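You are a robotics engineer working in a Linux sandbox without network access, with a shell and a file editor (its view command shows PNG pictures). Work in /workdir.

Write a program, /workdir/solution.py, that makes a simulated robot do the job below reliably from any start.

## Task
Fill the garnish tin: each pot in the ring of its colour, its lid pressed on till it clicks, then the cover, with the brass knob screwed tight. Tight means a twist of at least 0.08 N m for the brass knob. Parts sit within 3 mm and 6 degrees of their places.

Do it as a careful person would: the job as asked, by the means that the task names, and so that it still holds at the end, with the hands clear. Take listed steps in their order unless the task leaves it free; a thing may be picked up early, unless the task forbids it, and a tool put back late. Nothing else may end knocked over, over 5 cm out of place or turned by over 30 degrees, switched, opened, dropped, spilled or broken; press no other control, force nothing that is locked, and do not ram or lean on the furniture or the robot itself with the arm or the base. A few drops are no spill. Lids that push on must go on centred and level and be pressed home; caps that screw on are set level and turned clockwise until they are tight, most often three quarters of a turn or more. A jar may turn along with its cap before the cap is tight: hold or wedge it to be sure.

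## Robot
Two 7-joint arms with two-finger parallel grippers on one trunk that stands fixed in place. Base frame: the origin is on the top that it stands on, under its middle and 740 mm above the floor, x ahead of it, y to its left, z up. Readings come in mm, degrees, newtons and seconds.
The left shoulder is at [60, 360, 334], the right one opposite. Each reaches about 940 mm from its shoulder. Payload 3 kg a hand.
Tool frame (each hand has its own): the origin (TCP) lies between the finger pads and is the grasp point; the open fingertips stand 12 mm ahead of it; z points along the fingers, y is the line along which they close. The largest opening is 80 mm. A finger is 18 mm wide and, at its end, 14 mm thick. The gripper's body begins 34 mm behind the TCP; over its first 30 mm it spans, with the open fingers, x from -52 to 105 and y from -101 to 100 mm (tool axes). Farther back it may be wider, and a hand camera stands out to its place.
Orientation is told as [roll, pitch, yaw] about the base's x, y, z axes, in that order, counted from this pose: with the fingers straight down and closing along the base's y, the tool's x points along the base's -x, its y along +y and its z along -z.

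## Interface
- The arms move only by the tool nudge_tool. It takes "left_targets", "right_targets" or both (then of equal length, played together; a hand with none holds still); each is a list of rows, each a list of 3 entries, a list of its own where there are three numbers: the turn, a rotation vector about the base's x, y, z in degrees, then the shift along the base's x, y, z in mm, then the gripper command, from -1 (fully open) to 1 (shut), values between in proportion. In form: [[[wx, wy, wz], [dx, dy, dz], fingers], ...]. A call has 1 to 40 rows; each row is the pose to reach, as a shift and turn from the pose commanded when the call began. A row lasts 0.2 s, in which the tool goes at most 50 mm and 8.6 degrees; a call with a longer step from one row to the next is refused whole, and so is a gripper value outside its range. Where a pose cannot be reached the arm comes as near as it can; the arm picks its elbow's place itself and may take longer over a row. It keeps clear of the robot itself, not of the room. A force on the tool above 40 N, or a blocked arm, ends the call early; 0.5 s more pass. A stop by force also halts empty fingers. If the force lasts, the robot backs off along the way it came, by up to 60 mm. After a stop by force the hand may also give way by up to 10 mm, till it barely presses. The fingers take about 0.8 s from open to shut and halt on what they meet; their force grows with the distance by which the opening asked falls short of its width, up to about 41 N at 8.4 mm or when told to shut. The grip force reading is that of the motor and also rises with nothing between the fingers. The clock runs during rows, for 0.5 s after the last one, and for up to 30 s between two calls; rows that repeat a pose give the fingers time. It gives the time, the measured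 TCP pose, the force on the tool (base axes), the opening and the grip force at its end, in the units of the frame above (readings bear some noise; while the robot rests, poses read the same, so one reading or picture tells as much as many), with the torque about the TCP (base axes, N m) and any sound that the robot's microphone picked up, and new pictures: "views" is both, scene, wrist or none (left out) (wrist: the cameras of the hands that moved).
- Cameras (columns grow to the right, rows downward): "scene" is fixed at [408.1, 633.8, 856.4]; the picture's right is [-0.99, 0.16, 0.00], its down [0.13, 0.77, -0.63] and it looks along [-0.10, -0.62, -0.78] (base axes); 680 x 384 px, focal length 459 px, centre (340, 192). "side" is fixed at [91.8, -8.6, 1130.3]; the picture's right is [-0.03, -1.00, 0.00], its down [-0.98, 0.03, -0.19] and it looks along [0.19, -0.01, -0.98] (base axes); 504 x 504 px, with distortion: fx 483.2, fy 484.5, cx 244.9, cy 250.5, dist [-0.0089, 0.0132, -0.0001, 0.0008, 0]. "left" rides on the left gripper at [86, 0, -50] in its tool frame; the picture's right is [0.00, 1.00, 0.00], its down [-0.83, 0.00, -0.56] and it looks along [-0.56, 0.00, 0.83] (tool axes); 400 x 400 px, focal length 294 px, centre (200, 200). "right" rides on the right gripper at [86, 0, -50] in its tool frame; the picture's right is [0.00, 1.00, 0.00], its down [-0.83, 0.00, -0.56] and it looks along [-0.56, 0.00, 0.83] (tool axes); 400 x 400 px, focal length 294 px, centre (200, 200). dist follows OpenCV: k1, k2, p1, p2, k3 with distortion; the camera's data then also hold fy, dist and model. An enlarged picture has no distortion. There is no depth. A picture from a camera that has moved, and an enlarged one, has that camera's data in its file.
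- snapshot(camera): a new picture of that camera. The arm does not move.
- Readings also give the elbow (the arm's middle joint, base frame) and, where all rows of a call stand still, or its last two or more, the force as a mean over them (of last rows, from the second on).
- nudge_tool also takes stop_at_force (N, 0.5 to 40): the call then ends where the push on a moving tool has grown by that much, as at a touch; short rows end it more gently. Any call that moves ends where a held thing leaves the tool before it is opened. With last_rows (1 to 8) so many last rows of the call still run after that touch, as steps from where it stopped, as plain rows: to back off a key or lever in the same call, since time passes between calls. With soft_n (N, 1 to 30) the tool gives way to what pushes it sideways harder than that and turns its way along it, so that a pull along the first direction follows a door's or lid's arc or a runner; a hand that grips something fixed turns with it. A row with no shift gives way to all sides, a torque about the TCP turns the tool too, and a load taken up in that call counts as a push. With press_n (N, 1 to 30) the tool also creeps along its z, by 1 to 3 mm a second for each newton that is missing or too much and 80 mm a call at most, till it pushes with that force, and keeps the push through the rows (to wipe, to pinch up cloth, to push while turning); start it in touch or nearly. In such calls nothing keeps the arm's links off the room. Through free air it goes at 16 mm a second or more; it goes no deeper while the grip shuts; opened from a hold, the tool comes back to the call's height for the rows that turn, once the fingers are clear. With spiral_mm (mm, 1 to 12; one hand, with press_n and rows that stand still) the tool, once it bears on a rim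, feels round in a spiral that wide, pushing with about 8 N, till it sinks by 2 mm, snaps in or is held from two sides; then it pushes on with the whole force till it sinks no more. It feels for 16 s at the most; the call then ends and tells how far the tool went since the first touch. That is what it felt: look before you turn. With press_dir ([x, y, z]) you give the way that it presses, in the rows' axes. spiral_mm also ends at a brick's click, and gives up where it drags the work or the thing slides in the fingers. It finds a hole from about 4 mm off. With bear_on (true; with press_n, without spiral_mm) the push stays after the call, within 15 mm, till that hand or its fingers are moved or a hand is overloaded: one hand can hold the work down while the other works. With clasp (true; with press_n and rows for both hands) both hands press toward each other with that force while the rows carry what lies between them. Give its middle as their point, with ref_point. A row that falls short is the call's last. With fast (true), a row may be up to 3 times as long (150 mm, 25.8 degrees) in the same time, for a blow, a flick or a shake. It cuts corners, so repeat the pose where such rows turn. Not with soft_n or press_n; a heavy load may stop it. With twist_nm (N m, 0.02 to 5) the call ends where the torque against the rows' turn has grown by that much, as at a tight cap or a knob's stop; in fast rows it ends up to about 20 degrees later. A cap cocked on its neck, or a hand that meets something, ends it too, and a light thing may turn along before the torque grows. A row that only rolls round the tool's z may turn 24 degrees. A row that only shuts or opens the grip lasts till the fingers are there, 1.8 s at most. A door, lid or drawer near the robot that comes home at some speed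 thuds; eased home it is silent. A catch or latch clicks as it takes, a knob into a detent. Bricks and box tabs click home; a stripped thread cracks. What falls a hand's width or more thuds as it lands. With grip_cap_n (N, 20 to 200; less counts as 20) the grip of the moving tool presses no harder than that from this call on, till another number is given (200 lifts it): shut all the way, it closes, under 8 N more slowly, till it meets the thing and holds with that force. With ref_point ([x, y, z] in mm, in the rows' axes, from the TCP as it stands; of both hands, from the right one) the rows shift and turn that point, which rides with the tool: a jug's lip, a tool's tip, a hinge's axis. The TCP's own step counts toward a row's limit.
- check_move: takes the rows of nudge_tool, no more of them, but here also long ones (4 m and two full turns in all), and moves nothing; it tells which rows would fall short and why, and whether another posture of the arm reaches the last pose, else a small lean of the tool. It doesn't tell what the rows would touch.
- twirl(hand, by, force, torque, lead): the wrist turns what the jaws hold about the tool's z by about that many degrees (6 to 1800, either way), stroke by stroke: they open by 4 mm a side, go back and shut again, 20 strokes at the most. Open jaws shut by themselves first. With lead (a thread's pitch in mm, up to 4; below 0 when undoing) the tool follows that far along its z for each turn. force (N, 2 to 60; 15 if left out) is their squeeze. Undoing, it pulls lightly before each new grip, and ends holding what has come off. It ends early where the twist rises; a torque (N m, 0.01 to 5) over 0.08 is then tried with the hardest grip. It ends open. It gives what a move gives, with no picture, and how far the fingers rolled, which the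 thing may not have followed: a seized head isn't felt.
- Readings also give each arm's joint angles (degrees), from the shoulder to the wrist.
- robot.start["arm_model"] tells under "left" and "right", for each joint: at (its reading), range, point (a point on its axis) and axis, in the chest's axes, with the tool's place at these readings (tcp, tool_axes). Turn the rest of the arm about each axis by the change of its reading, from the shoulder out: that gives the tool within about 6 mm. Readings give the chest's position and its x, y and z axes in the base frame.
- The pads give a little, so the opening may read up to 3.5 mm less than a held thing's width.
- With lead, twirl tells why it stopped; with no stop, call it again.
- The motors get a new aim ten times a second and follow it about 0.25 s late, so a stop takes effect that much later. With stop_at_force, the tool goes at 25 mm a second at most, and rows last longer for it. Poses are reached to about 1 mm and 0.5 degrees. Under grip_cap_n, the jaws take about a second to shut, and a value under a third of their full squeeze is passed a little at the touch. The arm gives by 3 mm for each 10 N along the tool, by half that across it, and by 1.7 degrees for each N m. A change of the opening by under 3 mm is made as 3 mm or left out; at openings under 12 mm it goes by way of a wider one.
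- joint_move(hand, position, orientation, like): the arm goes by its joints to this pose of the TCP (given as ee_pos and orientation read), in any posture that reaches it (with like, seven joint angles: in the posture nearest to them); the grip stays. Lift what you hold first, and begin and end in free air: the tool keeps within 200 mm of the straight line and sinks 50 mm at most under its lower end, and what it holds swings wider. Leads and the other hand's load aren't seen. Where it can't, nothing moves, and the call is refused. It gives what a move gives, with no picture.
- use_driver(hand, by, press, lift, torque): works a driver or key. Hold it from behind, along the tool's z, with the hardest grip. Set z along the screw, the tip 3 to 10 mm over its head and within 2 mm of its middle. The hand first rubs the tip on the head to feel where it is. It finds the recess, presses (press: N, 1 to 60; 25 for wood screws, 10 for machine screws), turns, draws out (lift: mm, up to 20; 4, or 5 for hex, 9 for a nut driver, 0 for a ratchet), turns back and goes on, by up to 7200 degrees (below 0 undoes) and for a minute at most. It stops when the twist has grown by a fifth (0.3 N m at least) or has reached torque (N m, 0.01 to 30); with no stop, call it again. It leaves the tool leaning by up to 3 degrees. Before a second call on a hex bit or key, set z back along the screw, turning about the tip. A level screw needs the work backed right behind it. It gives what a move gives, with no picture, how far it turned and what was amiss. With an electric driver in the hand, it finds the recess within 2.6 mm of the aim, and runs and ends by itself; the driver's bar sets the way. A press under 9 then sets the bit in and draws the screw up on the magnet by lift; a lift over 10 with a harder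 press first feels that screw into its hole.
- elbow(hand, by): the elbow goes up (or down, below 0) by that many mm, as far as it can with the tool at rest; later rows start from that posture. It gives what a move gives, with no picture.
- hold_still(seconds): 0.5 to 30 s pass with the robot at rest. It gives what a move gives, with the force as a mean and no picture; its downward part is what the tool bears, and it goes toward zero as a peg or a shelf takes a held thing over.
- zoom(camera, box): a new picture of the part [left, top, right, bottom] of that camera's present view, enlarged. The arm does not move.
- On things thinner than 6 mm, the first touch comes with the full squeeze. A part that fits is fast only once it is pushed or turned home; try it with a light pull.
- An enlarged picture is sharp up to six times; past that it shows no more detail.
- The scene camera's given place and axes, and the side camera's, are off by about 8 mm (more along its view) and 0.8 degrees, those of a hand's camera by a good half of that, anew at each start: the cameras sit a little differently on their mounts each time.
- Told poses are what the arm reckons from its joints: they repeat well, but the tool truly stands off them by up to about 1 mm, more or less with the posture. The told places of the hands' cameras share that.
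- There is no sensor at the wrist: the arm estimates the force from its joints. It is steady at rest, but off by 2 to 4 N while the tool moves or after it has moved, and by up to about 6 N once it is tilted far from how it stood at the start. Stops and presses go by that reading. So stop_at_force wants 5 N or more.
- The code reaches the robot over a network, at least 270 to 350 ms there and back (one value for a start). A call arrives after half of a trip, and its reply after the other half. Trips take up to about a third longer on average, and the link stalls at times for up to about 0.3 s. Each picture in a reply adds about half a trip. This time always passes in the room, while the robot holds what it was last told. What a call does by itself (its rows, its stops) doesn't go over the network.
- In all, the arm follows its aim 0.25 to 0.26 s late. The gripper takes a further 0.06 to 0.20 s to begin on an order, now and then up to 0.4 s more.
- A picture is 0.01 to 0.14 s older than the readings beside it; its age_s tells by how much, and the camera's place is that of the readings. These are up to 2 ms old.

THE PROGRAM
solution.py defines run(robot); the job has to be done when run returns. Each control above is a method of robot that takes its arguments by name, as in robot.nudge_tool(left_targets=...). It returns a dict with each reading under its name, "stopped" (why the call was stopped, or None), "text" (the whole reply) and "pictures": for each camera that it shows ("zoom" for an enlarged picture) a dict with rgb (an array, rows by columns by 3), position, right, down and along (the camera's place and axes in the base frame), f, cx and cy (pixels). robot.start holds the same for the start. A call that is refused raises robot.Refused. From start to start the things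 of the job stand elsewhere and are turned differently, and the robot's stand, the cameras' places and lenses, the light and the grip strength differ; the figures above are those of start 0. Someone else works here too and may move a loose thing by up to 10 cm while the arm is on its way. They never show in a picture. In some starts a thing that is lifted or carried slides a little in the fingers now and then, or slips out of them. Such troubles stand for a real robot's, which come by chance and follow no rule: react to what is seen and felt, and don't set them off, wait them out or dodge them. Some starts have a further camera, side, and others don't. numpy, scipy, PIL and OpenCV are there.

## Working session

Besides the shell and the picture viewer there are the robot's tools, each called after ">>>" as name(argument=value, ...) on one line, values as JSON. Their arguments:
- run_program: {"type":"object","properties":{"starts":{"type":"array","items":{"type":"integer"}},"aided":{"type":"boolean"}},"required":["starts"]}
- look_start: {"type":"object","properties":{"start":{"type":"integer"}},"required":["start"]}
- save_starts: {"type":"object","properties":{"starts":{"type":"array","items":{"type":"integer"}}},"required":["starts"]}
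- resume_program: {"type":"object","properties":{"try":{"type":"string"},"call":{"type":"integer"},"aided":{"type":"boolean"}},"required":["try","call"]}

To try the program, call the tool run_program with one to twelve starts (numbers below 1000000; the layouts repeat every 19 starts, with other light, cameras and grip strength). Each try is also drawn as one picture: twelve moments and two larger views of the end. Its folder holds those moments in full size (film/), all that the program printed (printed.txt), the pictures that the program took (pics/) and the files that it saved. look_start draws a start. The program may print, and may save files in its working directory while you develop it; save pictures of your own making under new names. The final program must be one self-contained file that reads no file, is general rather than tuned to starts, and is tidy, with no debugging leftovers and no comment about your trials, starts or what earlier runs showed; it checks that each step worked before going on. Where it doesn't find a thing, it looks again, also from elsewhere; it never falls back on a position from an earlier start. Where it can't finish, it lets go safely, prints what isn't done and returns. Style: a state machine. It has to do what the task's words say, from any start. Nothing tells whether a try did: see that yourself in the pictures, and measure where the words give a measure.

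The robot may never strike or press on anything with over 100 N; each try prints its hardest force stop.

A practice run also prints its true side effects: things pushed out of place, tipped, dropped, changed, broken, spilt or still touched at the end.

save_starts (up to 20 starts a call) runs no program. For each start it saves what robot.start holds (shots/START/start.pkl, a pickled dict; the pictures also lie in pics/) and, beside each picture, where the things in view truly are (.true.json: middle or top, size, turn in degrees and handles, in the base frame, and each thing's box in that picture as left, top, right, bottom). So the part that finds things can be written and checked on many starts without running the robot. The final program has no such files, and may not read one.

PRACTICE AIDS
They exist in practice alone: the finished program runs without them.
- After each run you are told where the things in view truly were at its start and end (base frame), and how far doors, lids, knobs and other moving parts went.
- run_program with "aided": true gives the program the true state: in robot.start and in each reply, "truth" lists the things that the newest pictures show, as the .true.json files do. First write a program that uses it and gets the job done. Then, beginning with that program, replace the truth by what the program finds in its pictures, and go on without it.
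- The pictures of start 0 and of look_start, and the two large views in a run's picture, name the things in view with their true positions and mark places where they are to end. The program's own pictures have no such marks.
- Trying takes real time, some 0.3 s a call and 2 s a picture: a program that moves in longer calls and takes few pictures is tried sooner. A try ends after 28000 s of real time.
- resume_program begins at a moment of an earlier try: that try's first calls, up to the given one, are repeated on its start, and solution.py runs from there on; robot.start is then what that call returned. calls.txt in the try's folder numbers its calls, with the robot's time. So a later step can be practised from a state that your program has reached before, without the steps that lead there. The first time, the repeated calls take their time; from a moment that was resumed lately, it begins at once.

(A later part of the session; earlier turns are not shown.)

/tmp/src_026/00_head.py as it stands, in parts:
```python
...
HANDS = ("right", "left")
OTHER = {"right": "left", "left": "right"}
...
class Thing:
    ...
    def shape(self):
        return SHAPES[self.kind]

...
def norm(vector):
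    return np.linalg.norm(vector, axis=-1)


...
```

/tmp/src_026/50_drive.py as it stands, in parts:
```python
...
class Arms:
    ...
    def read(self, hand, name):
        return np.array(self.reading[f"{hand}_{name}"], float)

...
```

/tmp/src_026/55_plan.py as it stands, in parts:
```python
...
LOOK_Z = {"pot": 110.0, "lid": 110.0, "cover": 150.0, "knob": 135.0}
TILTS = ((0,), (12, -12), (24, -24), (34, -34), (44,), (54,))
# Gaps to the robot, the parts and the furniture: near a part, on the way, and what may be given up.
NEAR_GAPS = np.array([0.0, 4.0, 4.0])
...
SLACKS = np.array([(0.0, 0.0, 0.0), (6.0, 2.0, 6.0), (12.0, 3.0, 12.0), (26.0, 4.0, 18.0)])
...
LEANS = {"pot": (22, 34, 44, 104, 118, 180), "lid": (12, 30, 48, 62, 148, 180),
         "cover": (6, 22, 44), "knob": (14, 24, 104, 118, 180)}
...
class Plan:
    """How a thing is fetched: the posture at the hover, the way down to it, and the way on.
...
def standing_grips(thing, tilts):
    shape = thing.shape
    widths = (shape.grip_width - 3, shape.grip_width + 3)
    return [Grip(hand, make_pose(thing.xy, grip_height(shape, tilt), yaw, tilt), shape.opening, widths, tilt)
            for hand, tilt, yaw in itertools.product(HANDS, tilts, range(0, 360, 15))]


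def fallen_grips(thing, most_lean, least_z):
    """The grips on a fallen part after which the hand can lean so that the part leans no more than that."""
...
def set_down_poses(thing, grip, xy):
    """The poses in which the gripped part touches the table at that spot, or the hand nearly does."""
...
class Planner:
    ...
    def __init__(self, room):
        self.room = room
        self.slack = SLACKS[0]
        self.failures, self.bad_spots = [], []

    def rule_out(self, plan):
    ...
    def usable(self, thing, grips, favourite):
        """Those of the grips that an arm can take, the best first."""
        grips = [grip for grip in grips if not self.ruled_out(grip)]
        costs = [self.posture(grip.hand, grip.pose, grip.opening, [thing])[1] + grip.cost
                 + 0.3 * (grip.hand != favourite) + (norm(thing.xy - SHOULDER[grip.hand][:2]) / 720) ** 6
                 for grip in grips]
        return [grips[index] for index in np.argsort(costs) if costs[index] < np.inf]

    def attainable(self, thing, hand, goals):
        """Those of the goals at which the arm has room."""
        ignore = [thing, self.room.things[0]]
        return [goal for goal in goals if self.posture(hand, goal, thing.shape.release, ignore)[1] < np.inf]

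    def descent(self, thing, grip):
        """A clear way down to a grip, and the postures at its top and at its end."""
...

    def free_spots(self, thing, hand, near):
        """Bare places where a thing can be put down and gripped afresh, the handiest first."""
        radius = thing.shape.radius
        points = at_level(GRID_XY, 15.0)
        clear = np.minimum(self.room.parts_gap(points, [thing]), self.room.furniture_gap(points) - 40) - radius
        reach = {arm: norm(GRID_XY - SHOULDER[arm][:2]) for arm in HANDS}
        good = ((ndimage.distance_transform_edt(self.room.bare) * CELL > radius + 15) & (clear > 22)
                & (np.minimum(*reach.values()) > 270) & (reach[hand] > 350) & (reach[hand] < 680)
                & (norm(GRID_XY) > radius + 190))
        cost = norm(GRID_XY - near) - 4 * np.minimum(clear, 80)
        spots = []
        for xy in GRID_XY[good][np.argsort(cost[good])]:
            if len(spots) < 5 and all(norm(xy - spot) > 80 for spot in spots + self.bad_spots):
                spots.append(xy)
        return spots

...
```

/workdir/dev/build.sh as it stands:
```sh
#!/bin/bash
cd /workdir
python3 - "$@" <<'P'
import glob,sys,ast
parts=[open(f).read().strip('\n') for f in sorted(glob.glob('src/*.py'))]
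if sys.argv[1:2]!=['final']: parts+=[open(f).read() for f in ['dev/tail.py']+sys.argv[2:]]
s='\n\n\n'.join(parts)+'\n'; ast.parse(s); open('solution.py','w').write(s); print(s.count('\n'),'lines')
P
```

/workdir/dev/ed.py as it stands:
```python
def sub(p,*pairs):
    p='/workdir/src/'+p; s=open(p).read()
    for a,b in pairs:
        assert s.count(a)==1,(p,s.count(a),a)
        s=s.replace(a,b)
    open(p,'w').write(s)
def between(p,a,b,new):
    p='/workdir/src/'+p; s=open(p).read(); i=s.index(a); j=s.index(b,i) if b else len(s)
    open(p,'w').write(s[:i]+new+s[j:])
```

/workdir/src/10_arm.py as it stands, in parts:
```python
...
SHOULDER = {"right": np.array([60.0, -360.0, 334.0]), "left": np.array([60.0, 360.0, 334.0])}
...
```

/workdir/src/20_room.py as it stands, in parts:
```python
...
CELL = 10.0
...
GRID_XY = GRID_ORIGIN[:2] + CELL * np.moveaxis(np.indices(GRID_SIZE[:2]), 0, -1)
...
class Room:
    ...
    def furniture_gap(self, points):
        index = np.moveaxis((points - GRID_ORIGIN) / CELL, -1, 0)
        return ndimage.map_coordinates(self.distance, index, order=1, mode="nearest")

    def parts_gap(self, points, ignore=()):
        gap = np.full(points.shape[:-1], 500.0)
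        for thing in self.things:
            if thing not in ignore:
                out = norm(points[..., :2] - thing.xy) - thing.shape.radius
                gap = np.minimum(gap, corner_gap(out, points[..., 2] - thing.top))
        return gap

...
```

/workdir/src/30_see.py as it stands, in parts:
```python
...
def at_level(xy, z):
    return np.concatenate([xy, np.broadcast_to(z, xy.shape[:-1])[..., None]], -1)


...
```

```bash
cd /workdir; export OMP_NUM_THREADS=1; cp -r src /tmp/src_026b; python3 - <<'P'
exec(open('dev/ed.py').read())
sub('55_plan.py',
("TILTS = ((0,), (12, -12), (24, -24), (34, -34), (44,), (54,))\n",
 "# The ways to take a standing part, the simplest first: whether it is put aside on the way, and the hand's tilts.\n"
 "WAYS = [(False, (0,))] + [(True, tilts) for tilts in ((0,), (12, -12), (24, -24), (34, -34), (44,), (54,))]\n"),
("        self.failures, self.bad_spots = [], []\n","        self.failures, self.bad_spots, self.spots = [], [], {}\n"))
between('55_plan.py',"    def free_spots(",None,'''    def free_spots(self, thing, giver, taker):
        """Bare places where the giver can put a thing down and the taker can grip it, the handiest first."""
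        radius = thing.shape.radius
        points = at_level(GRID_XY, 15.0)
        clear = np.minimum(self.room.parts_gap(points, [thing]), self.room.furniture_gap(points) - 40) - radius
        reach = {hand: norm(GRID_XY - SHOULDER[hand][:2]) for hand in HANDS}
        good = ((ndimage.distance_transform_edt(self.room.bare) * CELL > radius + 15) & (clear > 22)
                & (np.minimum(*reach.values()) > 270) & (norm(GRID_XY) > radius + 190))
        for hand in (giver, taker):
            good &= (reach[hand] > 350) & (reach[hand] < 680)
        cost = norm(GRID_XY - thing.xy) - 4 * np.minimum(clear, 80)
        spots = []
        for xy in GRID_XY[good][np.argsort(cost[good])]:
            if len(spots) < 5 and all(norm(xy - spot) > 80 for spot in spots + self.bad_spots):
                spots.append(xy)
        return spots

    def handy_spots(self, thing, giver, goals):
        """The free spots from which an upright hand, the giver or the other, can take the thing on to the goals."""
        key = (thing, giver, *self.slack)
        if key not in self.spots:
            candidates = [(taker, xy) for taker in (giver, OTHER[giver]) for xy in self.free_spots(thing, giver, taker)]
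            origin, thing.lie, spots = (thing.xy, thing.lie), None, []
            for taker, thing.xy in candidates:
                grips = [grip for grip in standing_grips(thing, (0,)) if grip.hand == taker]
                if len(spots) < 3 and self.fetch(thing, goals, grips, taker, aside=False):
                    spots.append(thing.xy)
            (thing.xy, thing.lie), self.spots[key] = origin, spots
        return self.spots[key]

    def fetch(self, thing, goals, grips, favourite, aside):
        """A plan to take a thing to one of the goals, or aside to a spot from which it can be taken there."""
        hands, tries = {grip.hand for grip in grips}, dict.fromkeys(HANDS, 0)
        seats = {hand: goals if aside else self.attainable(thing, hand, goals) for hand in hands}
        for grip in self.usable(thing, [grip for grip in grips if seats[grip.hand]], favourite):
            tries[grip.hand] += 1
            corners, high, low = self.descent(thing, grip) if tries[grip.hand] <= 8 else (None,) * 3
            if corners is None:
                continue
            choices = [seats[grip.hand]] if not aside else (
                self.attainable(thing, grip.hand, set_down_poses(thing, grip, xy))
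                for xy in self.handy_spots(thing, grip.hand, goals))
            for ends in choices:
                route = ends and self.route(thing, grip, low, corners, ends)
                if route:
                    return Plan(thing, grip, high, corners, route, aside)
        return None

    def choose(self, wishes, favourite):
        """A plan for the first of the wishes, each a thing and its goals, that is easiest to meet."""
        self.spots.clear()
        for self.slack, (aside, tilts) in itertools.product(SLACKS, WAYS):
            for thing, goals in wishes:
                plan = self.fetch(thing, goals, standing_grips(thing, tilts), favourite, aside)
                if plan:
                    return plan
        return None

    def rescue(self, thing, goals, favourite):
        """A plan to take a fallen part to a free spot, and to leave it there as upright as can be."""
        tin = self.room.things[0]
        least_z = 34.0 * (norm(thing.xy - tin.xy) < tin.shape.radius)
        self.spots.clear()
        for slacks in (SLACKS[:2], SLACKS[2:]):
            for lean, self.slack in itertools.product(LEANS[thing.kind], slacks):
                plan = self.fetch(thing, goals, fallen_grips(thing, lean, least_z), favourite, aside=True)
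                if plan:
                    return plan
        return None
''')
P
V=1 timeout 400 python3 dev/t14.py 023_59 > /tmp/a.txt & V=1 timeout 400 python3 dev/t14.py 026_2 > /tmp/b.txt; wait; cat /tmp/a.txt; tail -n 1 /tmp/b.txt
```

```text
pot [ 108.08 -474.9 ] red right [ 108.08 -474.9    32.33  300.     54.  ] [ 530.   -640.     32.33  450.     54.  ] [12.  3. 12.] 13.1
pot [ 530. -640.] red right [ 530. -640.   30.  120.    0.] [ 390.58 -226.12   34.     38.28    0.  ] [0. 0. 0.] 13.4
pot [ 489.16 -518.38] yellow right [ 489.16 -518.38   30.    105.      0.  ] [ 381.07 -160.81   34.     98.28    0.  ] [0. 0. 0.] 20.0
pot [ 609.68 -508.43] green right [ 609.68 -508.43   30.     45.      0.  ] [ 400.09 -291.44   34.    -81.72    0.  ] [0. 0. 0.] 27.7
pot [ 390.56 -658.34] white right [ 390.56 -658.34   30.     45.      0.  ] [ 451.9  -250.54   34.    -21.72    0.  ] [0. 0. 0.] 34.6
pot [ 394.38 -443.56] pink right [ 394.38 -443.56   30.     30.      0.  ] [300. -90.  30. -45.   0.] [0. 0. 0.] 81.9
pot [300. -90.] pink left [300. -90.  30. 270.   0.] [ 338.78 -267.02   34.    218.28    0.  ] [0. 0. 0.] 83.4
pot [ 343.64 -532.01] purple right [ 343.64 -532.01   31.61  135.    -12.  ] [ 390.   -540.     31.61  135.    -12.  ] [0. 0. 0.] 85.2
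pot [ 390. -540.] purple right [ 390. -540.   30.  135.    0.] [ 442.39 -185.23   34.     38.28    0.  ] [0. 0. 0.] 85.5
pot [ 303.38 -440.15] blue right [ 303.38 -440.15   32.62  345.     24.  ] [300.   -90.    32.62 450.    24.  ] [0. 0. 0.] 134.7
pot [300. -90.] blue left [300. -90.  30. 270.   0.] [ 329.27 -201.7    34.    158.28    0.  ] [0. 0. 0.] 136.5
lid [140.18  43.7 ]  right [140.18  43.7   22.8  180.     0.  ] [ 390.58 -226.12   56.8   128.28    0.  ] [0. 0. 0.] 137.0
lid [ 486.73 -417.64]  right [ 486.73 -417.64   22.8   345.      0.  ] [ 442.39 -185.23   56.8   368.28    0.  ] [0. 0. 0.] 137.2
lid [ 149.77 -183.54]  left [ 149.77 -183.54   22.8   240.      0.  ] [ 381.07 -160.81   56.8   248.28    0.  ] [0. 0. 0.] 137.5
lid [204.33 -74.06]  left [204.33 -74.06  22.8    0.     0.  ] [ 329.27 -201.7    56.8     8.28    0.  ] [0. 0. 0.] 137.7
lid [  37.02 -158.12]  left [  37.02 -158.12   24.41  285.     12.  ] [ 190.   -120.     24.41  315.     12.  ] [0. 0. 0.] 139.2
lid [ 190. -120.]  left [ 190.  -120.    22.8    0.     0. ] [ 338.78 -267.02   56.8     8.28    0.  ] [0. 0. 0.] 139.4
lid [ 255.54 -558.08]  right [ 255.54 -558.08   24.41  300.     12.  ] [ 380.   -520.     24.41  315.     12.  ] [0. 0. 0.] 140.8
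lid [ 380. -520.]  right [ 380.  -520.    22.8    0.     0. ] [ 400.09 -291.44   56.8   -51.72    0.  ] [0. 0. 0.] 140.9
lid [ 218.98 -430.97]  right [ 218.98 -430.97   25.78  315.     34.  ] [ 430.   -550.     25.78  315.     34.  ] [0. 0. 0.] 142.1
lid [ 430. -550.]  right [ 430.  -550.    22.8    0.     0. ] [ 451.9  -250.54   56.8     8.28    0.  ] [0. 0. 0.] 142.2
cover [395.05  46.48]  right [395.05  46.48  27.3    0.     0.  ] [ 390.58 -226.12   77.3   -21.72    0.  ] [0. 0. 0.] 142.4
knob [ 230.55 -660.11]  right [ 230.55 -660.11   19.5    45.      0.  ] [ 390.58 -226.12   95.5   128.28    0.  ] [0. 0. 0.] 142.7
start023_59: [pot [ 108. -475.] r t54*v] rv rv r^v r [pot [ 394. -444.] r t0] lv [pot [ 344. -532.] r t-12v] r [pot [ 303. -440.] r t24] lv rv r lv l [lid [  37. -158.] l t12vv] lv [lid [ 256. -558.] r t12v] r [lid [ 219. -431.] r t34] r r r 143s
start026_2: [pot [ 109. -472.] r t54*v] rv rv rv r [pot [ 395. -444.] r t0] lv [pot [ 344. -532.] r t-12v] r [pot [ 304. -440.] r t24] lv rv r lv l [lid [  42. -156.] l t12v] l [lid [ 255. -557.] r t-12v] r [lid [ 219. -429.] r t34] r r r 143s
```

```bash
cd /workdir; export OMP_NUM_THREADS=1; (timeout 560 python3 dev/t14.py 0 1 3 4 5 6 7 8 9 10 > /tmp/a.txt; timeout 300 python3 dev/t44.py half0 > /tmp/c.txt) & (timeout 560 python3 dev/t14.py 11 12 13 14 15 16 17 18 > /tmp/b.txt;  timeout 300 python3 dev/t44.py half1 > /tmp/d.txt); wait; cat /tmp/a.txt /tmp/b.txt | cut -c1-260; cat /tmp/c.txt /tmp/d.txt | cut -c1-170
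```

```text
start0: [pot [ 201. -329.] l t-24vv] lv rv NOWAY[ 292. -340.] lv rv r [pot [ 292. -340.] l t0vv] lv [pot [  69. -227.] r t54*^v] rv r lv rv r r [lid [221. 328.] r t-12] r NOWAY[ 245. -424.] [lid [ 245. -424.] r t34v] r rv r 91s
start1: [pot [ 192. -280.] l t-12v] l l rv NOFOLLOW lv rv r^v lv rv lv l NOWAY[247. 328.] [lid [116. -46.] r t-12v] r [lid [155. 238.] r t-12] rv [lid [247. 328.] r t-12v] r [lid [224. 452.] l t34vv] lv l rv 49s
start3: [pot [  45. -144.] l t0vv] lv rv rv lvv rv rv [pot [ 609. -222.] r t-12vv] r lv rv rv lv [lid [190. 278.] r t-12vv] rv [lid [114. -60.] l t-12v] l [lid [187. 424.] l t54*v] lv rvv r 20s
start4: r^v rv lvv l rvv [pot [ 388. -466.] r t0v] r r* lv rv lv rv r [lid [140.  -5.] r t-12] r NOFOLLOW [lid [ 151. -250.] l t-24v] lv lv l 28s
start5: lv l rv rv rv [pot [ 267. -370.] l t-12vv] l [pot [ 223. -454.] r t34v] rv lv rv lv rv [lid [ 215. -286.] l t-12v] l [lid [133. -51.] l t-12] l [lid [ 338. -496.] r t12v] r r r 14s
start6: lv lv rv r r rv [pot [ 242. -335.] l t-12v] lv rv lv rv lv l [lid [220. 317.] r t-12v] rv [lid [ 114. -215.] l t-12v] l [cover [416. 368.] l t12] l rv 9s
start7: [pot [ 218. -336.] l t-12vv] lv l rv rv rv lv [pot [ 289. -392.] l t-12] lv rv r lv rv lv [lid [179. 291.] l t54v] lv [lid [   1. -215.] l t44*] l l rv 18s
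start8: rv rv rv lv r^v rvv [pot [ 272. -362.] l t-12v] lv rvv lv rv lv l l [lid [255. 397.] r t24vv] rv r [knob [349. -87.] r t-12] r 12s
start9: [pot [ 211. -335.] l t-12vv] l^ l rv lvv r^v r NOWAY[ 649. -274.] NOWAY[ 649. -274.] NOWAY[ 649. -274.] NOWAY[ 649. -274.] [pot [ 649. -274.] r t-12*vv] rvv lv rv lv rv lv rv r lv rv 35s
start10: rv r r rv lv [pot [ 227. -353.] l t-12v] lv [pot [ 116. -231.] l t-34v] lv rv lv rv lv rv lv lv lv [knob [ 216. -435.] r t44v] rv 7s
start11: [pot [ 648. -286.] r t-24vv] r r r rv lv rv r lv rv lv rv lv [lid [186. 250.] r t-12v] r [lid [ 265. -368.] l t-12vv] lv rv rv 24s
start12: lv rv lv l rv lv [pot [ 269. -374.] l t-12] l^v l l [lid [236. 330.] r t-12v] r [lid [123.   1.] r t-12] r [lid [192. 248.] r t-12] r [lid [104. 218.] r t-24^] r [lid [193. 474.] l t34^v] lv [cover [417. 373.] l t12v] rv [knob [ 660. -140.] r t-24v] r
start13: rv lv rv r rv rv lv rv lv rv [lid [ 238. -307.] l t-12v] lv [lid [211. 334.] r t-12v] rv [lid [ 74. -76.] l t-24v] l [lid [ 70. 214.] r t-24v] rv lv rv 14s
start14: [pot [ 93. -30.] r t-34v] r^v r r rv rv rv NOWAY[ 280. -373.] [pot [ 280. -373.] l t-12vv] lv rv lv l l [lid [ 234. -276.] l t-12] l [lid [56. 95.] r t-24v] r [lid [150. 260.] l t54*v] lv rv r 26s
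start15: lv rv lv l l rv [pot [ 233. -319.] l t-12v] l rv lv l^v [lid [218. 272.] r t-12v] r [lid [122.  54.] r t-12] r [lid [ 48. 213.] r t-24] rv [lid [219. 384.] l t44v] lv l l 23s
start16: rv lvv l l rv [pot [ 219. -311.] l t-12vv] l [pot [ 146. -218.] l t-12] l rv lv rv [lid [ 83. -94.] l t12v] l [lid [214. 296.] r t-12v] r [lid [ 236. -401.] l t-24vv] lv [lid [ 71. 225.] r t-24*vv] r lv l 19s
start17: [pot [ 165. -247.] l t-12v] lv rv r r rv rv [pot [ 182. -393.] l t-34*vv] rv r lv rv lv l [lid [220. 280.] r t-12vv] r [lid [130.   2.] r t-12] r lv [knob [ 195. -511.] r t34v] r 19s
start18: lv rv r r rvv lv [pot [ 300. -382.] l t-12] lv rv r lv [lid [76. 86.] r t-12v] rv [lid [ 407. -367.] r t12] r [lid [100. 223.] r t-24] rv [lid [  11. -178.] r t34v] r rv rv 25s
1.0  pot    r  61 z 27 lean  91 right grip [299. 120.  34. 345. -12.] open 45 end [ 400. -110.   31.  315.    0.] lean 91 slack 0.0 2s
1.2  pot    r 129 z 23 lean  88 left grip [475. 129.  27.  23.  12.] open 57 end [ 400. -110.   39.  -90.   66.] lean 34 slack 12.0 7s
10.0 pot    r  66 z 27 lean  90 right grip [351. -67.  34.  29.   0.] open 65 end [290.  80.  32. 180.  60.] lean 33 slack 6.0 1s
10.2 lid    r 264 z 22 lean 178 right grip [259. 185.  21.  16.   0.] open 63 end [250. 150.  21.   0.  30.] lean 148 slack 0.0 1s
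3.0  pot    r   1 z 39 lean 177 right grip [340.  85.  34. -17.   0.] open 57 end [220. -40.  39. -90.  66.] lean 117 slack 0.0 2s
3.2  pot    r  62 z 11 lean   0 right grip [296.  41.  34.  41.   0.] open 57 end [220. -40.  22.  45.   0.] lean 0 slack 0.0 1s
3.4  pot    r 489 z 24 lean  89 right grip [ 556. -352.   27.  302.    0.] open 57 end [ 560. -350.   41.  495.   68.] lean 21 slack 0.0 1s
3.6  lid    r 410 z 22 lean 178 right grip [ 417. -317.   21.   22.    0.] open 63 end [ 490. -290.   21.    0.   30.] lean 148 slack 0.0 2s
3.8  knob   r 461 z 27 lean 175 right grip [ 524. -336.   19.   44.  -12.] open 39 end [ 450. -300.   43. -135.   70.] lean 103 slack 0.0 1s
4.2  pot    r  72 z 27 lean  79 left grip [346. -55.  34. -50. -12.] open 64 end [ 300. -180.   32.  -45.    0.] lean 73 slack 0.0 3s
5.0  lid    r  40 z 41 lean   0 right grip [ 369. -112.   64.   -5.    0.] open 22 end [250. -10.  22.   0.   0.] lean 0 slack 0.0 1s
5.2  lid    r  70 z 37 lean  18 right grip [ 459. -167.   62.  116.    0.] open 22 end [ 410. -380.   31.   90.   10.] lean 11 slack 0.0 1s
5.4  cover  r 141 z 36 lean  21 left grip [ 346. -245.   63. -117.    0.] open 35 end [310. 110.  38. -90. -16.] lean 5 slack 0.0 1s
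6.4  cover  r  65 z 55 lean   8 right grip [382.  -7.  83.  93.   0.] open 35 end [ 410. -310.   36.   45.    4.] lean 4 slack 0.0 1s
8.0  pot    r  71 z 45 lean 179 right grip [321.  83.  34. 425. -12.] open 57 end [ 380. -200.   39.  360.   66.] lean 103 slack 6.0 1s
8.2  pot    r  73 z 46 lean  38 right grip [317.  50.  64.  94.   0.] open 62 end [230. 110.  28. 180.  18.] lean 21 slack 0.0 3s
8.4  pot    r 420 z 36 lean 179 right grip [ 407. -357.   20.  161.  -12.] open 58 end [ 410. -350.   37.    0.   64.] lean 103 slack 0.0 2s
8.6  lid    r 216 z 22 lean 179 right grip [ 262. -111.   21.   60.   12.] open 63 end [ 460. -220.   21.   45.  -22.] lean 147 slack 0.0 2s
9.4  cover  r  37 z 57 lean   6 right grip [426. -46.  85. -33.   0.] open 35 end [280. 200.  36.  -0.  -2.] lean 4 slack 0.0 1s
1.1  pot    r  69 z 28 lean  90 right grip [409. 129.  34. 211.   0.] open 68 end [ 400. -110.   30.  180.    0.] lean 90 slack 6.0 3s
1.3  pot    r 386 z 25 lean  89 right grip [ 366. -296.   28.  314.    0.] open 57 end [ 410. -380.   41.  360.   68.] lean 21 slack 0.0 1s
1.5  lid    r 286 z 21 lean 150 right grip [ 171. -134.   20.  228.  -24.] open 63 end [ 320. -120.   37.  -45.   64.] lean 62 slack 0.0 1s
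10.1 pot    r  49 z  9 lean   2 right grip [401. -82.  34.  51.   0.] open 57 end [ 510. -350.   25.   -0.    0.] lean 2 slack 0.0 2s
10.3 lid    r 315 z 18 lean  42 left grip [ 156. -203.   37.  214.    0.] open 22 end [ 380. -230.   30.  225.   30.] lean 12 slack 0.0 1s
3.1  pot    r  76 z 29 lean  81 right grip [313. 156.  35. 215.   0.] open 57 end [410. 220.  30. 225.   0.] lean 81 slack 0.0 3s
3.3  pot    r 301 z 34 lean 179 right grip [ 413. -205.   18.  167.  -12.] open 58 end [ 460. -240.   39. -135.   66.] lean 103 slack 0.0 1s
3.7  lid    r 287 z 31 lean  16 right grip [ 404. -190.   55.  119.    0.] open 22 end [ 360. -120.   28.   90.   -6.] lean 10 slack 0.0 1s
4.0  pot    r  16 z 42 lean   2 right grip [ 402.  -40.   63. -160.    0.] open 57 end [ 240.   40.   21. -360.    0.] lean 2 slack 0.0 2s
4.3  pot    r 354 z 35 lean 179 right grip [ 308. -367.   20.  183.  -24.] open 57 end [ 410. -400.   28.    0.   54.] lean 103 slack 0.0 9s
4.7  knob   r 189 z 26 lean 179 left grip [ 309. -186.   18.  365.  -12.] open 39 end [ 300. -190.   39.  180.   66.] lean 103 slack 0.0 1s
5.1  lid    r  93 z 60 lean   1 right grip [ 316. -119.   84.  446.   12.] open 22 end [290.  10.  28. 315.   0.] lean 11 slack 0.0 2s
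5.3  lid    r  36 z 49 lean  22 right grip [ 378. -136.   72.   96.    0.] open 22 end [ 410. -380.   29.   45.   12.] lean 10 slack 0.0 1s
6.1  lid    r  74 z 50 lean  31 right grip [326.  23.  73. 209.   0.] open 22 end [ 340. -140.   29.  180.   20.] lean 11 slack 0.0 1s
6.5  knob   r 123 z 87 lean 163 right grip [343. -55.  80.  88.  34.] open 39 end [ 330. -130.   21.  135.  -26.] lean 103 slack 0.0 1s
8.1  pot    r  72 z 36 lean  96 right grip [333.  17.  37. 147.   0.] open 64 end [ 380. -200.   29.  135.    0.] lean 96 slack 0.0 2s
8.3  pot    r 431 z 24 lean  90 right grip [ 609. -308.   28.  286.    0.] open 57 end [ 610. -310.   41.  225.   68.] lean 22 slack 0.0 1s
9.0  lid    r  73 z 46 lean  30 right grip [384.  56.  68. 472.  24.] open 22 end [240. 120.  29. 495.   0.] lean 9 slack 0.0 1s
```

```bash
cd /workdir; cat dev/turns.py; ls runs/025_start72; tail -n 14 runs/025_start72/calls.txt | cut -c1-330; dev/build.sh final; python3 -m pyflakes solution.py 2>&1 | head; awk 'length>120' solution.py | wc -l
```

```text
import re,sys,glob
for f in sorted(sum((glob.glob(f'/workdir/runs/{a}*/log.txt') for a in sys.argv[1:]),[])):
    out=[]; last=None
    for l in open(f):
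        m=re.search(r' t\d+ \[([^\]]*)\]',l)
        if not m: continue
        yaw=float(m.group(1).split()[3])
        if 'twist_nm' in l: out.append((round(last-yaw),'TWIST' in l))
        last=yaw
    T=open(f).read()
    print(f.split('/')[-2],'total',sum(a for a,_ in out),' '.join(f'{a}{"*"*s}' for a,s in out),'| snaps',T.count('heard: snap'),'other sounds',set(re.findall(r"heard: ([^'\]]*)",T))-{'snap'} or '')
calls.txt
film
film.png
log.txt
pics
printed.txt
solution.py
views.pkl
world65.pkl
598 1357.9 s nudge_tool
599 1359.9 s nudge_tool
600 1361.9 s nudge_tool
601 1363.7 s nudge_tool
602 1365.6 s nudge_tool
603 1367.1 s nudge_tool
604 1368.5 s nudge_tool
605 1370.4 s nudge_tool
606 1372.4 s nudge_tool
607 1373.7 s nudge_tool
608 1375.7 s nudge_tool
609 1377.3 s nudge_tool
610 1377.7 s snapshot
611 1380.2 s nudge_tool
2065 lines
python3.13: No module named pyflakes
0
```

```bash
cd /workdir; cat src/30_see.py src/35_tin.py src/40_find.py
```

```text
# ---------------------------------------------------------------------------- pictures

LOGARITHM = np.log(np.arange(256, dtype=np.float32) + 20)


class View:
    """A picture from a hand camera. `mount` is that camera's shift and turn from its told place."""

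    def __init__(self, picture, hand, mount, joints, opening):
        self.hand, self.mount = hand, mount
        self.rgb = np.ascontiguousarray(picture["rgb"], np.uint8)
        self.told_place = np.array(picture["position"], float)
        told = np.stack([picture["right"], picture["down"], picture["along"]], 1)
        self.told_axes = Rotation.from_matrix(told).as_matrix()
        self.focal, self.middle = picture["f"], np.array([picture["cx"], picture["cy"]]) - 0.5
        self.table = self.brass = None
        self.open = np.zeros(self.rgb.shape[:2], np.uint8)
        self.open[2:-2, 2:-2] = 1
        for balls in (STAND, FEET):
            self.hide(balls[:, :3], balls[:, 3])
        for arm in HANDS:
            centres, radii = arm_balls(arm, joints[arm], finger_balls(opening))
            self.hide(centres[SHOULDER_BALLS], radii[SHOULDER_BALLS])
            if arm == hand:
                self.hide(centres[len(LINKS):], radii[len(LINKS):] + 2.5)

    @property
    def image(self):
        return cv2.LUT(self.rgb, LOGARITHM)

    @property
    def green(self):
        return LOGARITHM[self.rgb[..., 1]]

    def mark_table(self, shade):
        """Sort the pixels by their hue, given the table's; in the shade the table looks yellower."""
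        hue = cv2.GaussianBlur(chroma(self.image), (0, 0), 1.0)
        along = hue @ shade / (shade @ shade)
        across = hue @ [shade[1], -shade[0]] / (shade @ shade)
        self.table = (along > 0.45) & (across < 0.2 + 0.5 * along) & (across > -0.2 - 0.85 * along)
        self.brass = (hue[..., 0] - hue[..., 1] > 0.3) & (abs(hue[..., 0]) < 0.45)

    @cached_property
    def edges(self):
        """For each pixel: how sharply an edge runs through it, by direction, and whether it is in view."""
        down, right = np.gradient(cv2.GaussianBlur(self.image, (0, 0), 0.9), axis=(0, 1))
        xx, yy, xy = (right * right).sum(2), (down * down).sum(2), (right * down).sum(2)
        scale = ndimage.maximum_filter(xx + yy, 5) + 8 * np.median(xx + yy) + 1e-9
        return np.dstack([xx - yy, 2 * xy, scale]) * (self.open / scale)[..., None]

    def camera(self, mount=None):
        mount = self.mount if mount is None else mount
        turn = Rotation.from_rotvec(mount[3:], degrees=True).as_matrix()
        return self.told_place + self.told_axes @ mount[:3], self.told_axes @ turn

    def depth(self, points):
        place, axes = self.camera()
        return (points - place) @ axes[:, 2]

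    def project(self, points):
        place, axes = self.camera()
        local = (points - place) @ axes
        return self.middle + self.focal * local[..., :2] / np.maximum(local[..., 2:], 1.0)

    def on_level(self, pixels, z, mount=None):
        """Where the rays through the pixels meet the level z."""
        place, axes = self.camera(mount)
        rays = (pixels - self.middle) / self.focal @ axes[:, :2].T + axes[:, 2]
        return place[:2] + rays[..., :2] * (z - place[2]) / np.minimum(rays[..., 2:], -0.05)

    def hide(self, centres, radii):
        around = np.concatenate([np.c_[heading(np.arange(0, 360, 30)) * np.cos(up), np.full(12, np.sin(up))]
                                 for up in np.linspace(-1.3, 1.3, 6)])
        for centre, radius in zip(centres, radii):
            if self.depth(centre) > radius + 10:
                self.hide_hull(centre + radius * around)

    def hide_hull(self, points):
        cv2.fillConvexPoly(self.open, cv2.convexHull(self.project(points).astype(np.int32)), 0)
        vars(self).pop("edges", None)

    def sample(self, layer, points, border=cv2.BORDER_CONSTANT):
        """The layer's values at a two-dimensional array of points."""
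        pixels = self.project(points).clip(-5e3, 5e3).astype(np.float32)
        return cv2.remap(np.asarray(layer, np.float32), pixels, None, cv2.INTER_LINEAR, borderMode=border)


def at_level(xy, z):
    return np.concatenate([xy, np.broadcast_to(z, xy.shape[:-1])[..., None]], -1)


class Patch:
    """A square grid on the table, on which pictures are laid flat and searched for circles."""

    def __init__(self, centre, half, step):
        self.step = step
        counts = np.ceil(np.broadcast_to(half, 2) / step).astype(int)
        self.xy = centre + step * (np.moveaxis(np.indices(2 * counts + 1), 0, -1) - counts)

    def offsets(self, reach):
        return Patch(np.zeros(2), reach, self.step).xy

    def flat(self, view, layer, z):
        return view.sample(layer, at_level(self.xy, z), cv2.BORDER_REPLICATE)

    def seen(self, view, z):
        """How well the view shows each grid point: 0 where hidden or seen too flatly."""
        place = view.camera()[0]
        steep = norm(self.xy - place[:2]) < 1.8 * (place[2] - z)
        return view.sample(view.open, at_level(self.xy, z)) * steep.astype(np.float32)

    @staticmethod
    def spread(layer, kernel):
        return cv2.filter2D(layer, -1, kernel.astype(np.float32), borderType=cv2.BORDER_CONSTANT)

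    def circle(self, view, radius, z, side=0):
        """For each centre: how much of that circle shows as an edge, and how much is in view.

        With side -1 or 1 only the half toward or away from the camera counts."""
        blur = max(0.7, 0.6 * view.depth(np.r_[self.xy.mean((0, 1)), z]) / view.focal / self.step)
        flat = cv2.GaussianBlur(self.flat(view, view.image, z), (0, 0), min(blur, 2.0))
        dx, dy = np.gradient(flat, axis=(0, 1))
        xx, yy, xy = (dx * dx).sum(2), (dy * dy).sum(2), (dx * dy).sum(2)
        seen = self.seen(view, z)
        if seen.sum() < 50:
            return seen * 0, seen * 0
        scale = seen / (xx + yy + 10 * np.median((xx + yy)[seen > 0]) + 1e-9)
        offsets = self.offsets(radius + 3 * self.step)
        angle = np.radians(bearing(offsets))
        ring = np.exp(-0.5 * ((norm(offsets) - radius) / (0.7 * self.step)) ** 2)
        if side:
            away = np.radians(bearing(self.xy.mean((0, 1)) - view.camera()[0][:2]))
            ring *= side * np.cos(angle - away) > 0.15
        ring /= ring.sum()
        edge = (self.spread((xx - yy) * scale, ring * np.cos(2 * angle))
                + self.spread(2 * xy * scale, ring * np.sin(2 * angle)))
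        return edge, self.spread(seen, ring)

    def band(self, view, layer, z, inner, outer):
        """For each centre: the layer's sum over the seen part of a band, and that part's share."""
        distance = norm(self.offsets(outer))
        kernel = (distance >= inner) & (distance <= outer)
        seen = self.seen(view, z)
        kernel = kernel / kernel.sum()
        return self.spread(self.flat(view, layer, z) * seen, kernel), self.spread(seen, kernel)

    def peak(self, score):
        """The place, to a fraction of the grid, and the height of the highest score."""
        i, j = np.unravel_index(score[1:-1, 1:-1].argmax(), score[1:-1, 1:-1].shape)
        lines = np.array([score[i:i + 3, j + 1], score[i + 1, j:j + 3]])
        bend = np.minimum(lines @ [1, -2, 1], -1e-6)
        fraction = np.clip((lines[:, 0] - lines[:, 2]) / (2 * bend), -0.5, 0.5)
        return self.xy[i + 1, j + 1] + self.step * fraction, float(score[i + 1, j + 1])


def pooled(evidence, doubt=0.4):
    """The mean of (sum, share) pairs, drawn toward zero where little was seen."""
    total, share = 0.0, doubt
    for more, part in evidence:
        total, share = total + more, share + part
    return total / share


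def chroma(image):
    return np.stack([image[..., 0] - image[..., 1], image[..., 2] - image[..., 1]], -1)


# ---------------------------------------------------------------------------- the tin

RIM = (98.5, 60.0)
TOP_CIRCLE = {"ring": (27.0, 8.0), "pot": (23.6, 40.5), "lid": (27.0, 42.5), "cover": (88.8, 63.0)}
RING_TOP, RING_FOOT = (28.2, 10.1), (28.2, 4.8)


def ring_centres(tin):
    """The middle ring, then the outer six, for a tin given as [x, y, turn]."""
    return tin[:2] + np.vstack([np.zeros(2), RING_CIRCLE * heading(tin[2] + 60.0 * np.arange(6))])


def trace(view, centre, radius, z, window, style):
    """Pixels of a circle's outline near where it is expected.

    The style is "ridge" for a bright line, or "far" or "near" for that half of a dark disc."""
    angles = np.linspace(0, 360, 120 if radius > 50 else 60, endpoint=False)
    radii = radius + np.arange(-window - 2, window + 2.01, 0.125)
    points = at_level(centre + radii[:, None] * heading(angles)[:, None], z)
    profile = view.sample(np.sqrt(view.rgb, dtype=np.float32).sum(2), points)
    if style == "ridge":
        response = -ndimage.gaussian_filter1d(profile, 7, axis=1, order=2, mode="nearest")
    else:
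        response = ndimage.gaussian_filter1d(profile, 2.5, axis=1, order=1, mode="nearest")
    best = response[:, 16:-16].argmax(1) + 16
    found = points[np.arange(len(angles)), best]
    good = (best > 16) & (best < len(radii) - 17) & (view.sample(view.open, points).min(1) > 0.5)
    if style != "ridge":
        place = view.camera()[0]
        outward = ((found[:, :2] - place[:2]) * heading(angles)).sum(1) / (place[2] - z)
        good &= outward > 0.03 if style == "far" else outward < -0.03
    return view.project(found[good])


def fit_tin(views, tin, windows, circles, calibrate=False):
    """Fit the tin, and with `calibrate` also the camera's mount, to traced circles.

    A circle is (ring number, radius, z, style). Gives the tin and the share of points that fit."""
    mount = views[0].mount
    for window in windows:
        traces = [(view, ring, radius, z, trace(view, ring_centres(tin)[ring], radius, z, window, style))
                  for view in views for ring, radius, z, style in circles]

        def misfit(values):
            centres, trial = ring_centres(values[:3]), values[3:] if calibrate else mount
            pull = (values - start) * np.r_[0.02, 0.02, 0.05, np.full(len(values) - 3, 0.05)]
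            return np.concatenate([pull] + [
                norm(view.on_level(pixels, z, trial) - centres[ring]) - radius
                for view, ring, radius, z, pixels in traces])

        start = np.r_[tin, mount] if calibrate else tin
        result = least_squares(misfit, start, loss="cauchy", f_scale=window / 5, max_nfev=25)
        tin = result.x[:3]
        if calibrate:
            mount[:] = result.x[3:]
    errors = abs(result.fun[len(start):])
    return tin, (errors < 0.45).sum() / max(len(errors), 40)


RIM_CIRCLE = [(0, *RIM, "ridge")]


def ring_circles(rings):
    return [(ring, *size, style) for ring in rings
            for size, style in ((RING_TOP, "far"), (RING_FOOT, "near"))]


def spot_tin(views, patch, top):
    """Roughly where the tin is, even by uncalibrated cameras; `top` is what shows at its middle."""
    def evidence(radius, z):
        for view in views:
            edge, share = patch.circle(view, radius, z)
            yield share * ndimage.maximum_filter(edge / (share + 0.2), int(16 / patch.step) | 1), share

    outer = (104.3, 63.5) if top == "cover" else RIM
    return patch.peak(np.minimum(pooled(evidence(*outer)), pooled(evidence(*TOP_CIRCLE[top]))))


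def tin_turn(views, centre, circles):
    """The turn of the tin, up to a sixth of a circle, from what stands at its six outer places."""
    patch = Patch(centre, 105.0, 1.5)
    score = pooled(patch.circle(view, *circle) for view in views for circle in circles)
    turns = np.arange(0.0, 60.0)
    places = RING_CIRCLE * heading(turns[:, None] + 60.0 * np.arange(6))
    index = np.moveaxis((centre + places - patch.xy[0, 0]) / patch.step, -1, 0)
    return turns[ndimage.map_coordinates(score, index, order=1).sum(1).argmax()]


def calibrate(views, guess):
    """Find a hand camera's mount, and the tin, from views of the empty tin from several sides."""
    tin, _ = fit_tin(views, np.r_[guess, 0.0], (14.0, 8.0, 4.0), RIM_CIRCLE, True)
    tin[2] = tin_turn(views, tin[:2], [TOP_CIRCLE["ring"]])
    return fit_tin(views, tin, (3.0, 2.0, 1.2), RIM_CIRCLE + ring_circles(range(7)), True)


# ---------------------------------------------------------------------------- finding the parts

TABLE_MIDDLE, TABLE_HALF = np.array([330.0, 0.0]), (440.0, 790.0)
LEAST_SCORE = {"cover": 0.5, "pot": 0.42, "knob": 0.4, "lid": 0.28}


def mark_table(views):
    """Give each view a layer that is 1 where it shows the bare table."""
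    front = Patch(np.array([260.0, 0.0]), (180.0, 450.0), 10.0)
    for hand in HANDS:
        own = [view for view in views if view.hand == hand]
        shades = [front.flat(view, chroma(view.image), 0.0)[front.seen(view, 0.0) > 0.5] for view in own]
        if own:
            shade = np.median(np.concatenate(shades), 0)
            for view in own:
                view.mark_table(shade)


def part_scores(views, patch, kind):
    """How well a part of that kind, standing at each grid point, explains the views."""
    def circle(*size):
        return pooled(patch.circle(view, *size) for view in views)

    def band(layer, *size):
        return pooled((patch.band(view, layer(view), *size) for view in views), 0.02)

    if kind == "cover":
        return np.minimum(circle(104.3, 14.0), circle(87.0, 14.0))
    radius = SHAPES[kind].radius
    alone = np.clip(2.5 * band(lambda view: view.table, 5.0, radius + 10, radius + 22), 0, 1)
    if kind == "pot":
        return alone * circle(23.6, 36.5)
    if kind == "lid":
        dark = band(lambda view: view.green, 9.0, 13.0, 22.0) - band(lambda view: view.green, 14.0, 0.0, 6.0)
        cues = np.clip([circle(26.7, 8.0), circle(6.7, 17.0), 3 * dark], 0, 1)
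        return alone * np.cbrt(cues.prod(0))
    brass = band(lambda view: view.brass, 22.0, 0.0, 12.0)
    return alone * np.maximum(circle(14.5, 21.0), 0) * np.clip(2 * brass, 0, 1)


def find_parts(views, tin, wanted):
    """The loose parts that the views show; `wanted` tells how many of each kind there should be."""
    patch = Patch(TABLE_MIDDLE, TABLE_HALF, 2.0)
    taken = [(ball[:2], ball[3]) for ball in FEET] + [(np.zeros(2), 42.0), (tin.xy, 100.0)]
    found = []
    for kind, least in LEAST_SCORE.items():
        score, radius = part_scores(views, patch, kind) if wanted[kind] else None, SHAPES[kind].radius
        for _ in range(wanted[kind]):
            for xy, size in taken:
                score[norm(patch.xy - xy) < size + radius - 5] = 0.0
            xy, best = patch.peak(score)
            if best > least:
                found.append(Thing(kind, xy))
                taken.append((xy, radius))
    return found


def name_colours(tints, names):
    """The colours, each used once, that best fit the tints."""
    misfit = norm(chroma(np.array(tints))[:, None] - [COLOURS[name] for name in names]) ** 2
    return [names[column] for column in linear_sum_assignment(misfit)[1]]


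def pot_tint(views, xy):
    """The usual shade of a pot's side wall."""
    samples = []
    for view in views:
        place = view.camera()[0]
        if 0.3 < norm(place[:2] - xy) / place[2] < 1.5:
            wall = xy + 24.0 * heading(bearing(place[:2] - xy) + np.linspace(-55, 55, 15))
            points = np.array([at_level(wall, z) for z in (8.0, 14.0, 20.0, 26.0)])
            samples.extend(view.sample(view.image, points)[view.sample(view.open, points) > 0.9])
    return np.median(samples, 0) if samples else np.zeros(3)


def ring_tint(views, xy):
    """The shade of a ring's floor, from the views in which it mirrors the least light."""
    floor = at_level(xy + np.array([6.0, 12.0, 17.0])[:, None, None] * heading(np.arange(0, 360, 20)), 4.0)
    shades = np.array([np.median(view.sample(view.image, floor), (0, 1)) for view in views
                       if view.sample(view.open, floor).min() > 0.9])
    return shades[np.argsort(shades[:, 2] - shades[:, 0] + shades.min(1))[:2]].mean(0)


def carve(views, things):
    """How high unknown things may stand on each cell, and where the table is bare.

    A place is free if the table shows through it. What is left has to stand on the table,
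    with a small overhang at most."""
    levels = np.arange(0.0, UNSEEN_HEIGHT, CELL)
    free = np.zeros((len(levels), *GRID_SIZE[:2]), bool)
    for view in views:
        clear = cv2.erode(view.table * view.open, np.ones((3, 3), np.uint8))
        for layer, z in zip(free, levels):
            points = at_level(GRID_XY, z)
            layer |= (view.sample(clear, points) > 0.9) & (view.depth(points) > 30)
    for thing in things:
        free |= norm(GRID_XY - thing.xy) < thing.shape.radius + 22
    bare = free[0].copy()
    free |= (GRID_XY[..., 0] < 200) & (abs(GRID_XY[..., 1]) < 600)
    standing = np.logical_and.accumulate(~free)
    standing &= ndimage.binary_opening(standing[0], np.ones((3, 3), bool))
    solid = ~free & ndimage.binary_dilation(standing, np.ones((1, 5, 5), bool))
    return np.where(solid, levels[:, None, None] + CELL, 0.0).max(0), bare
```

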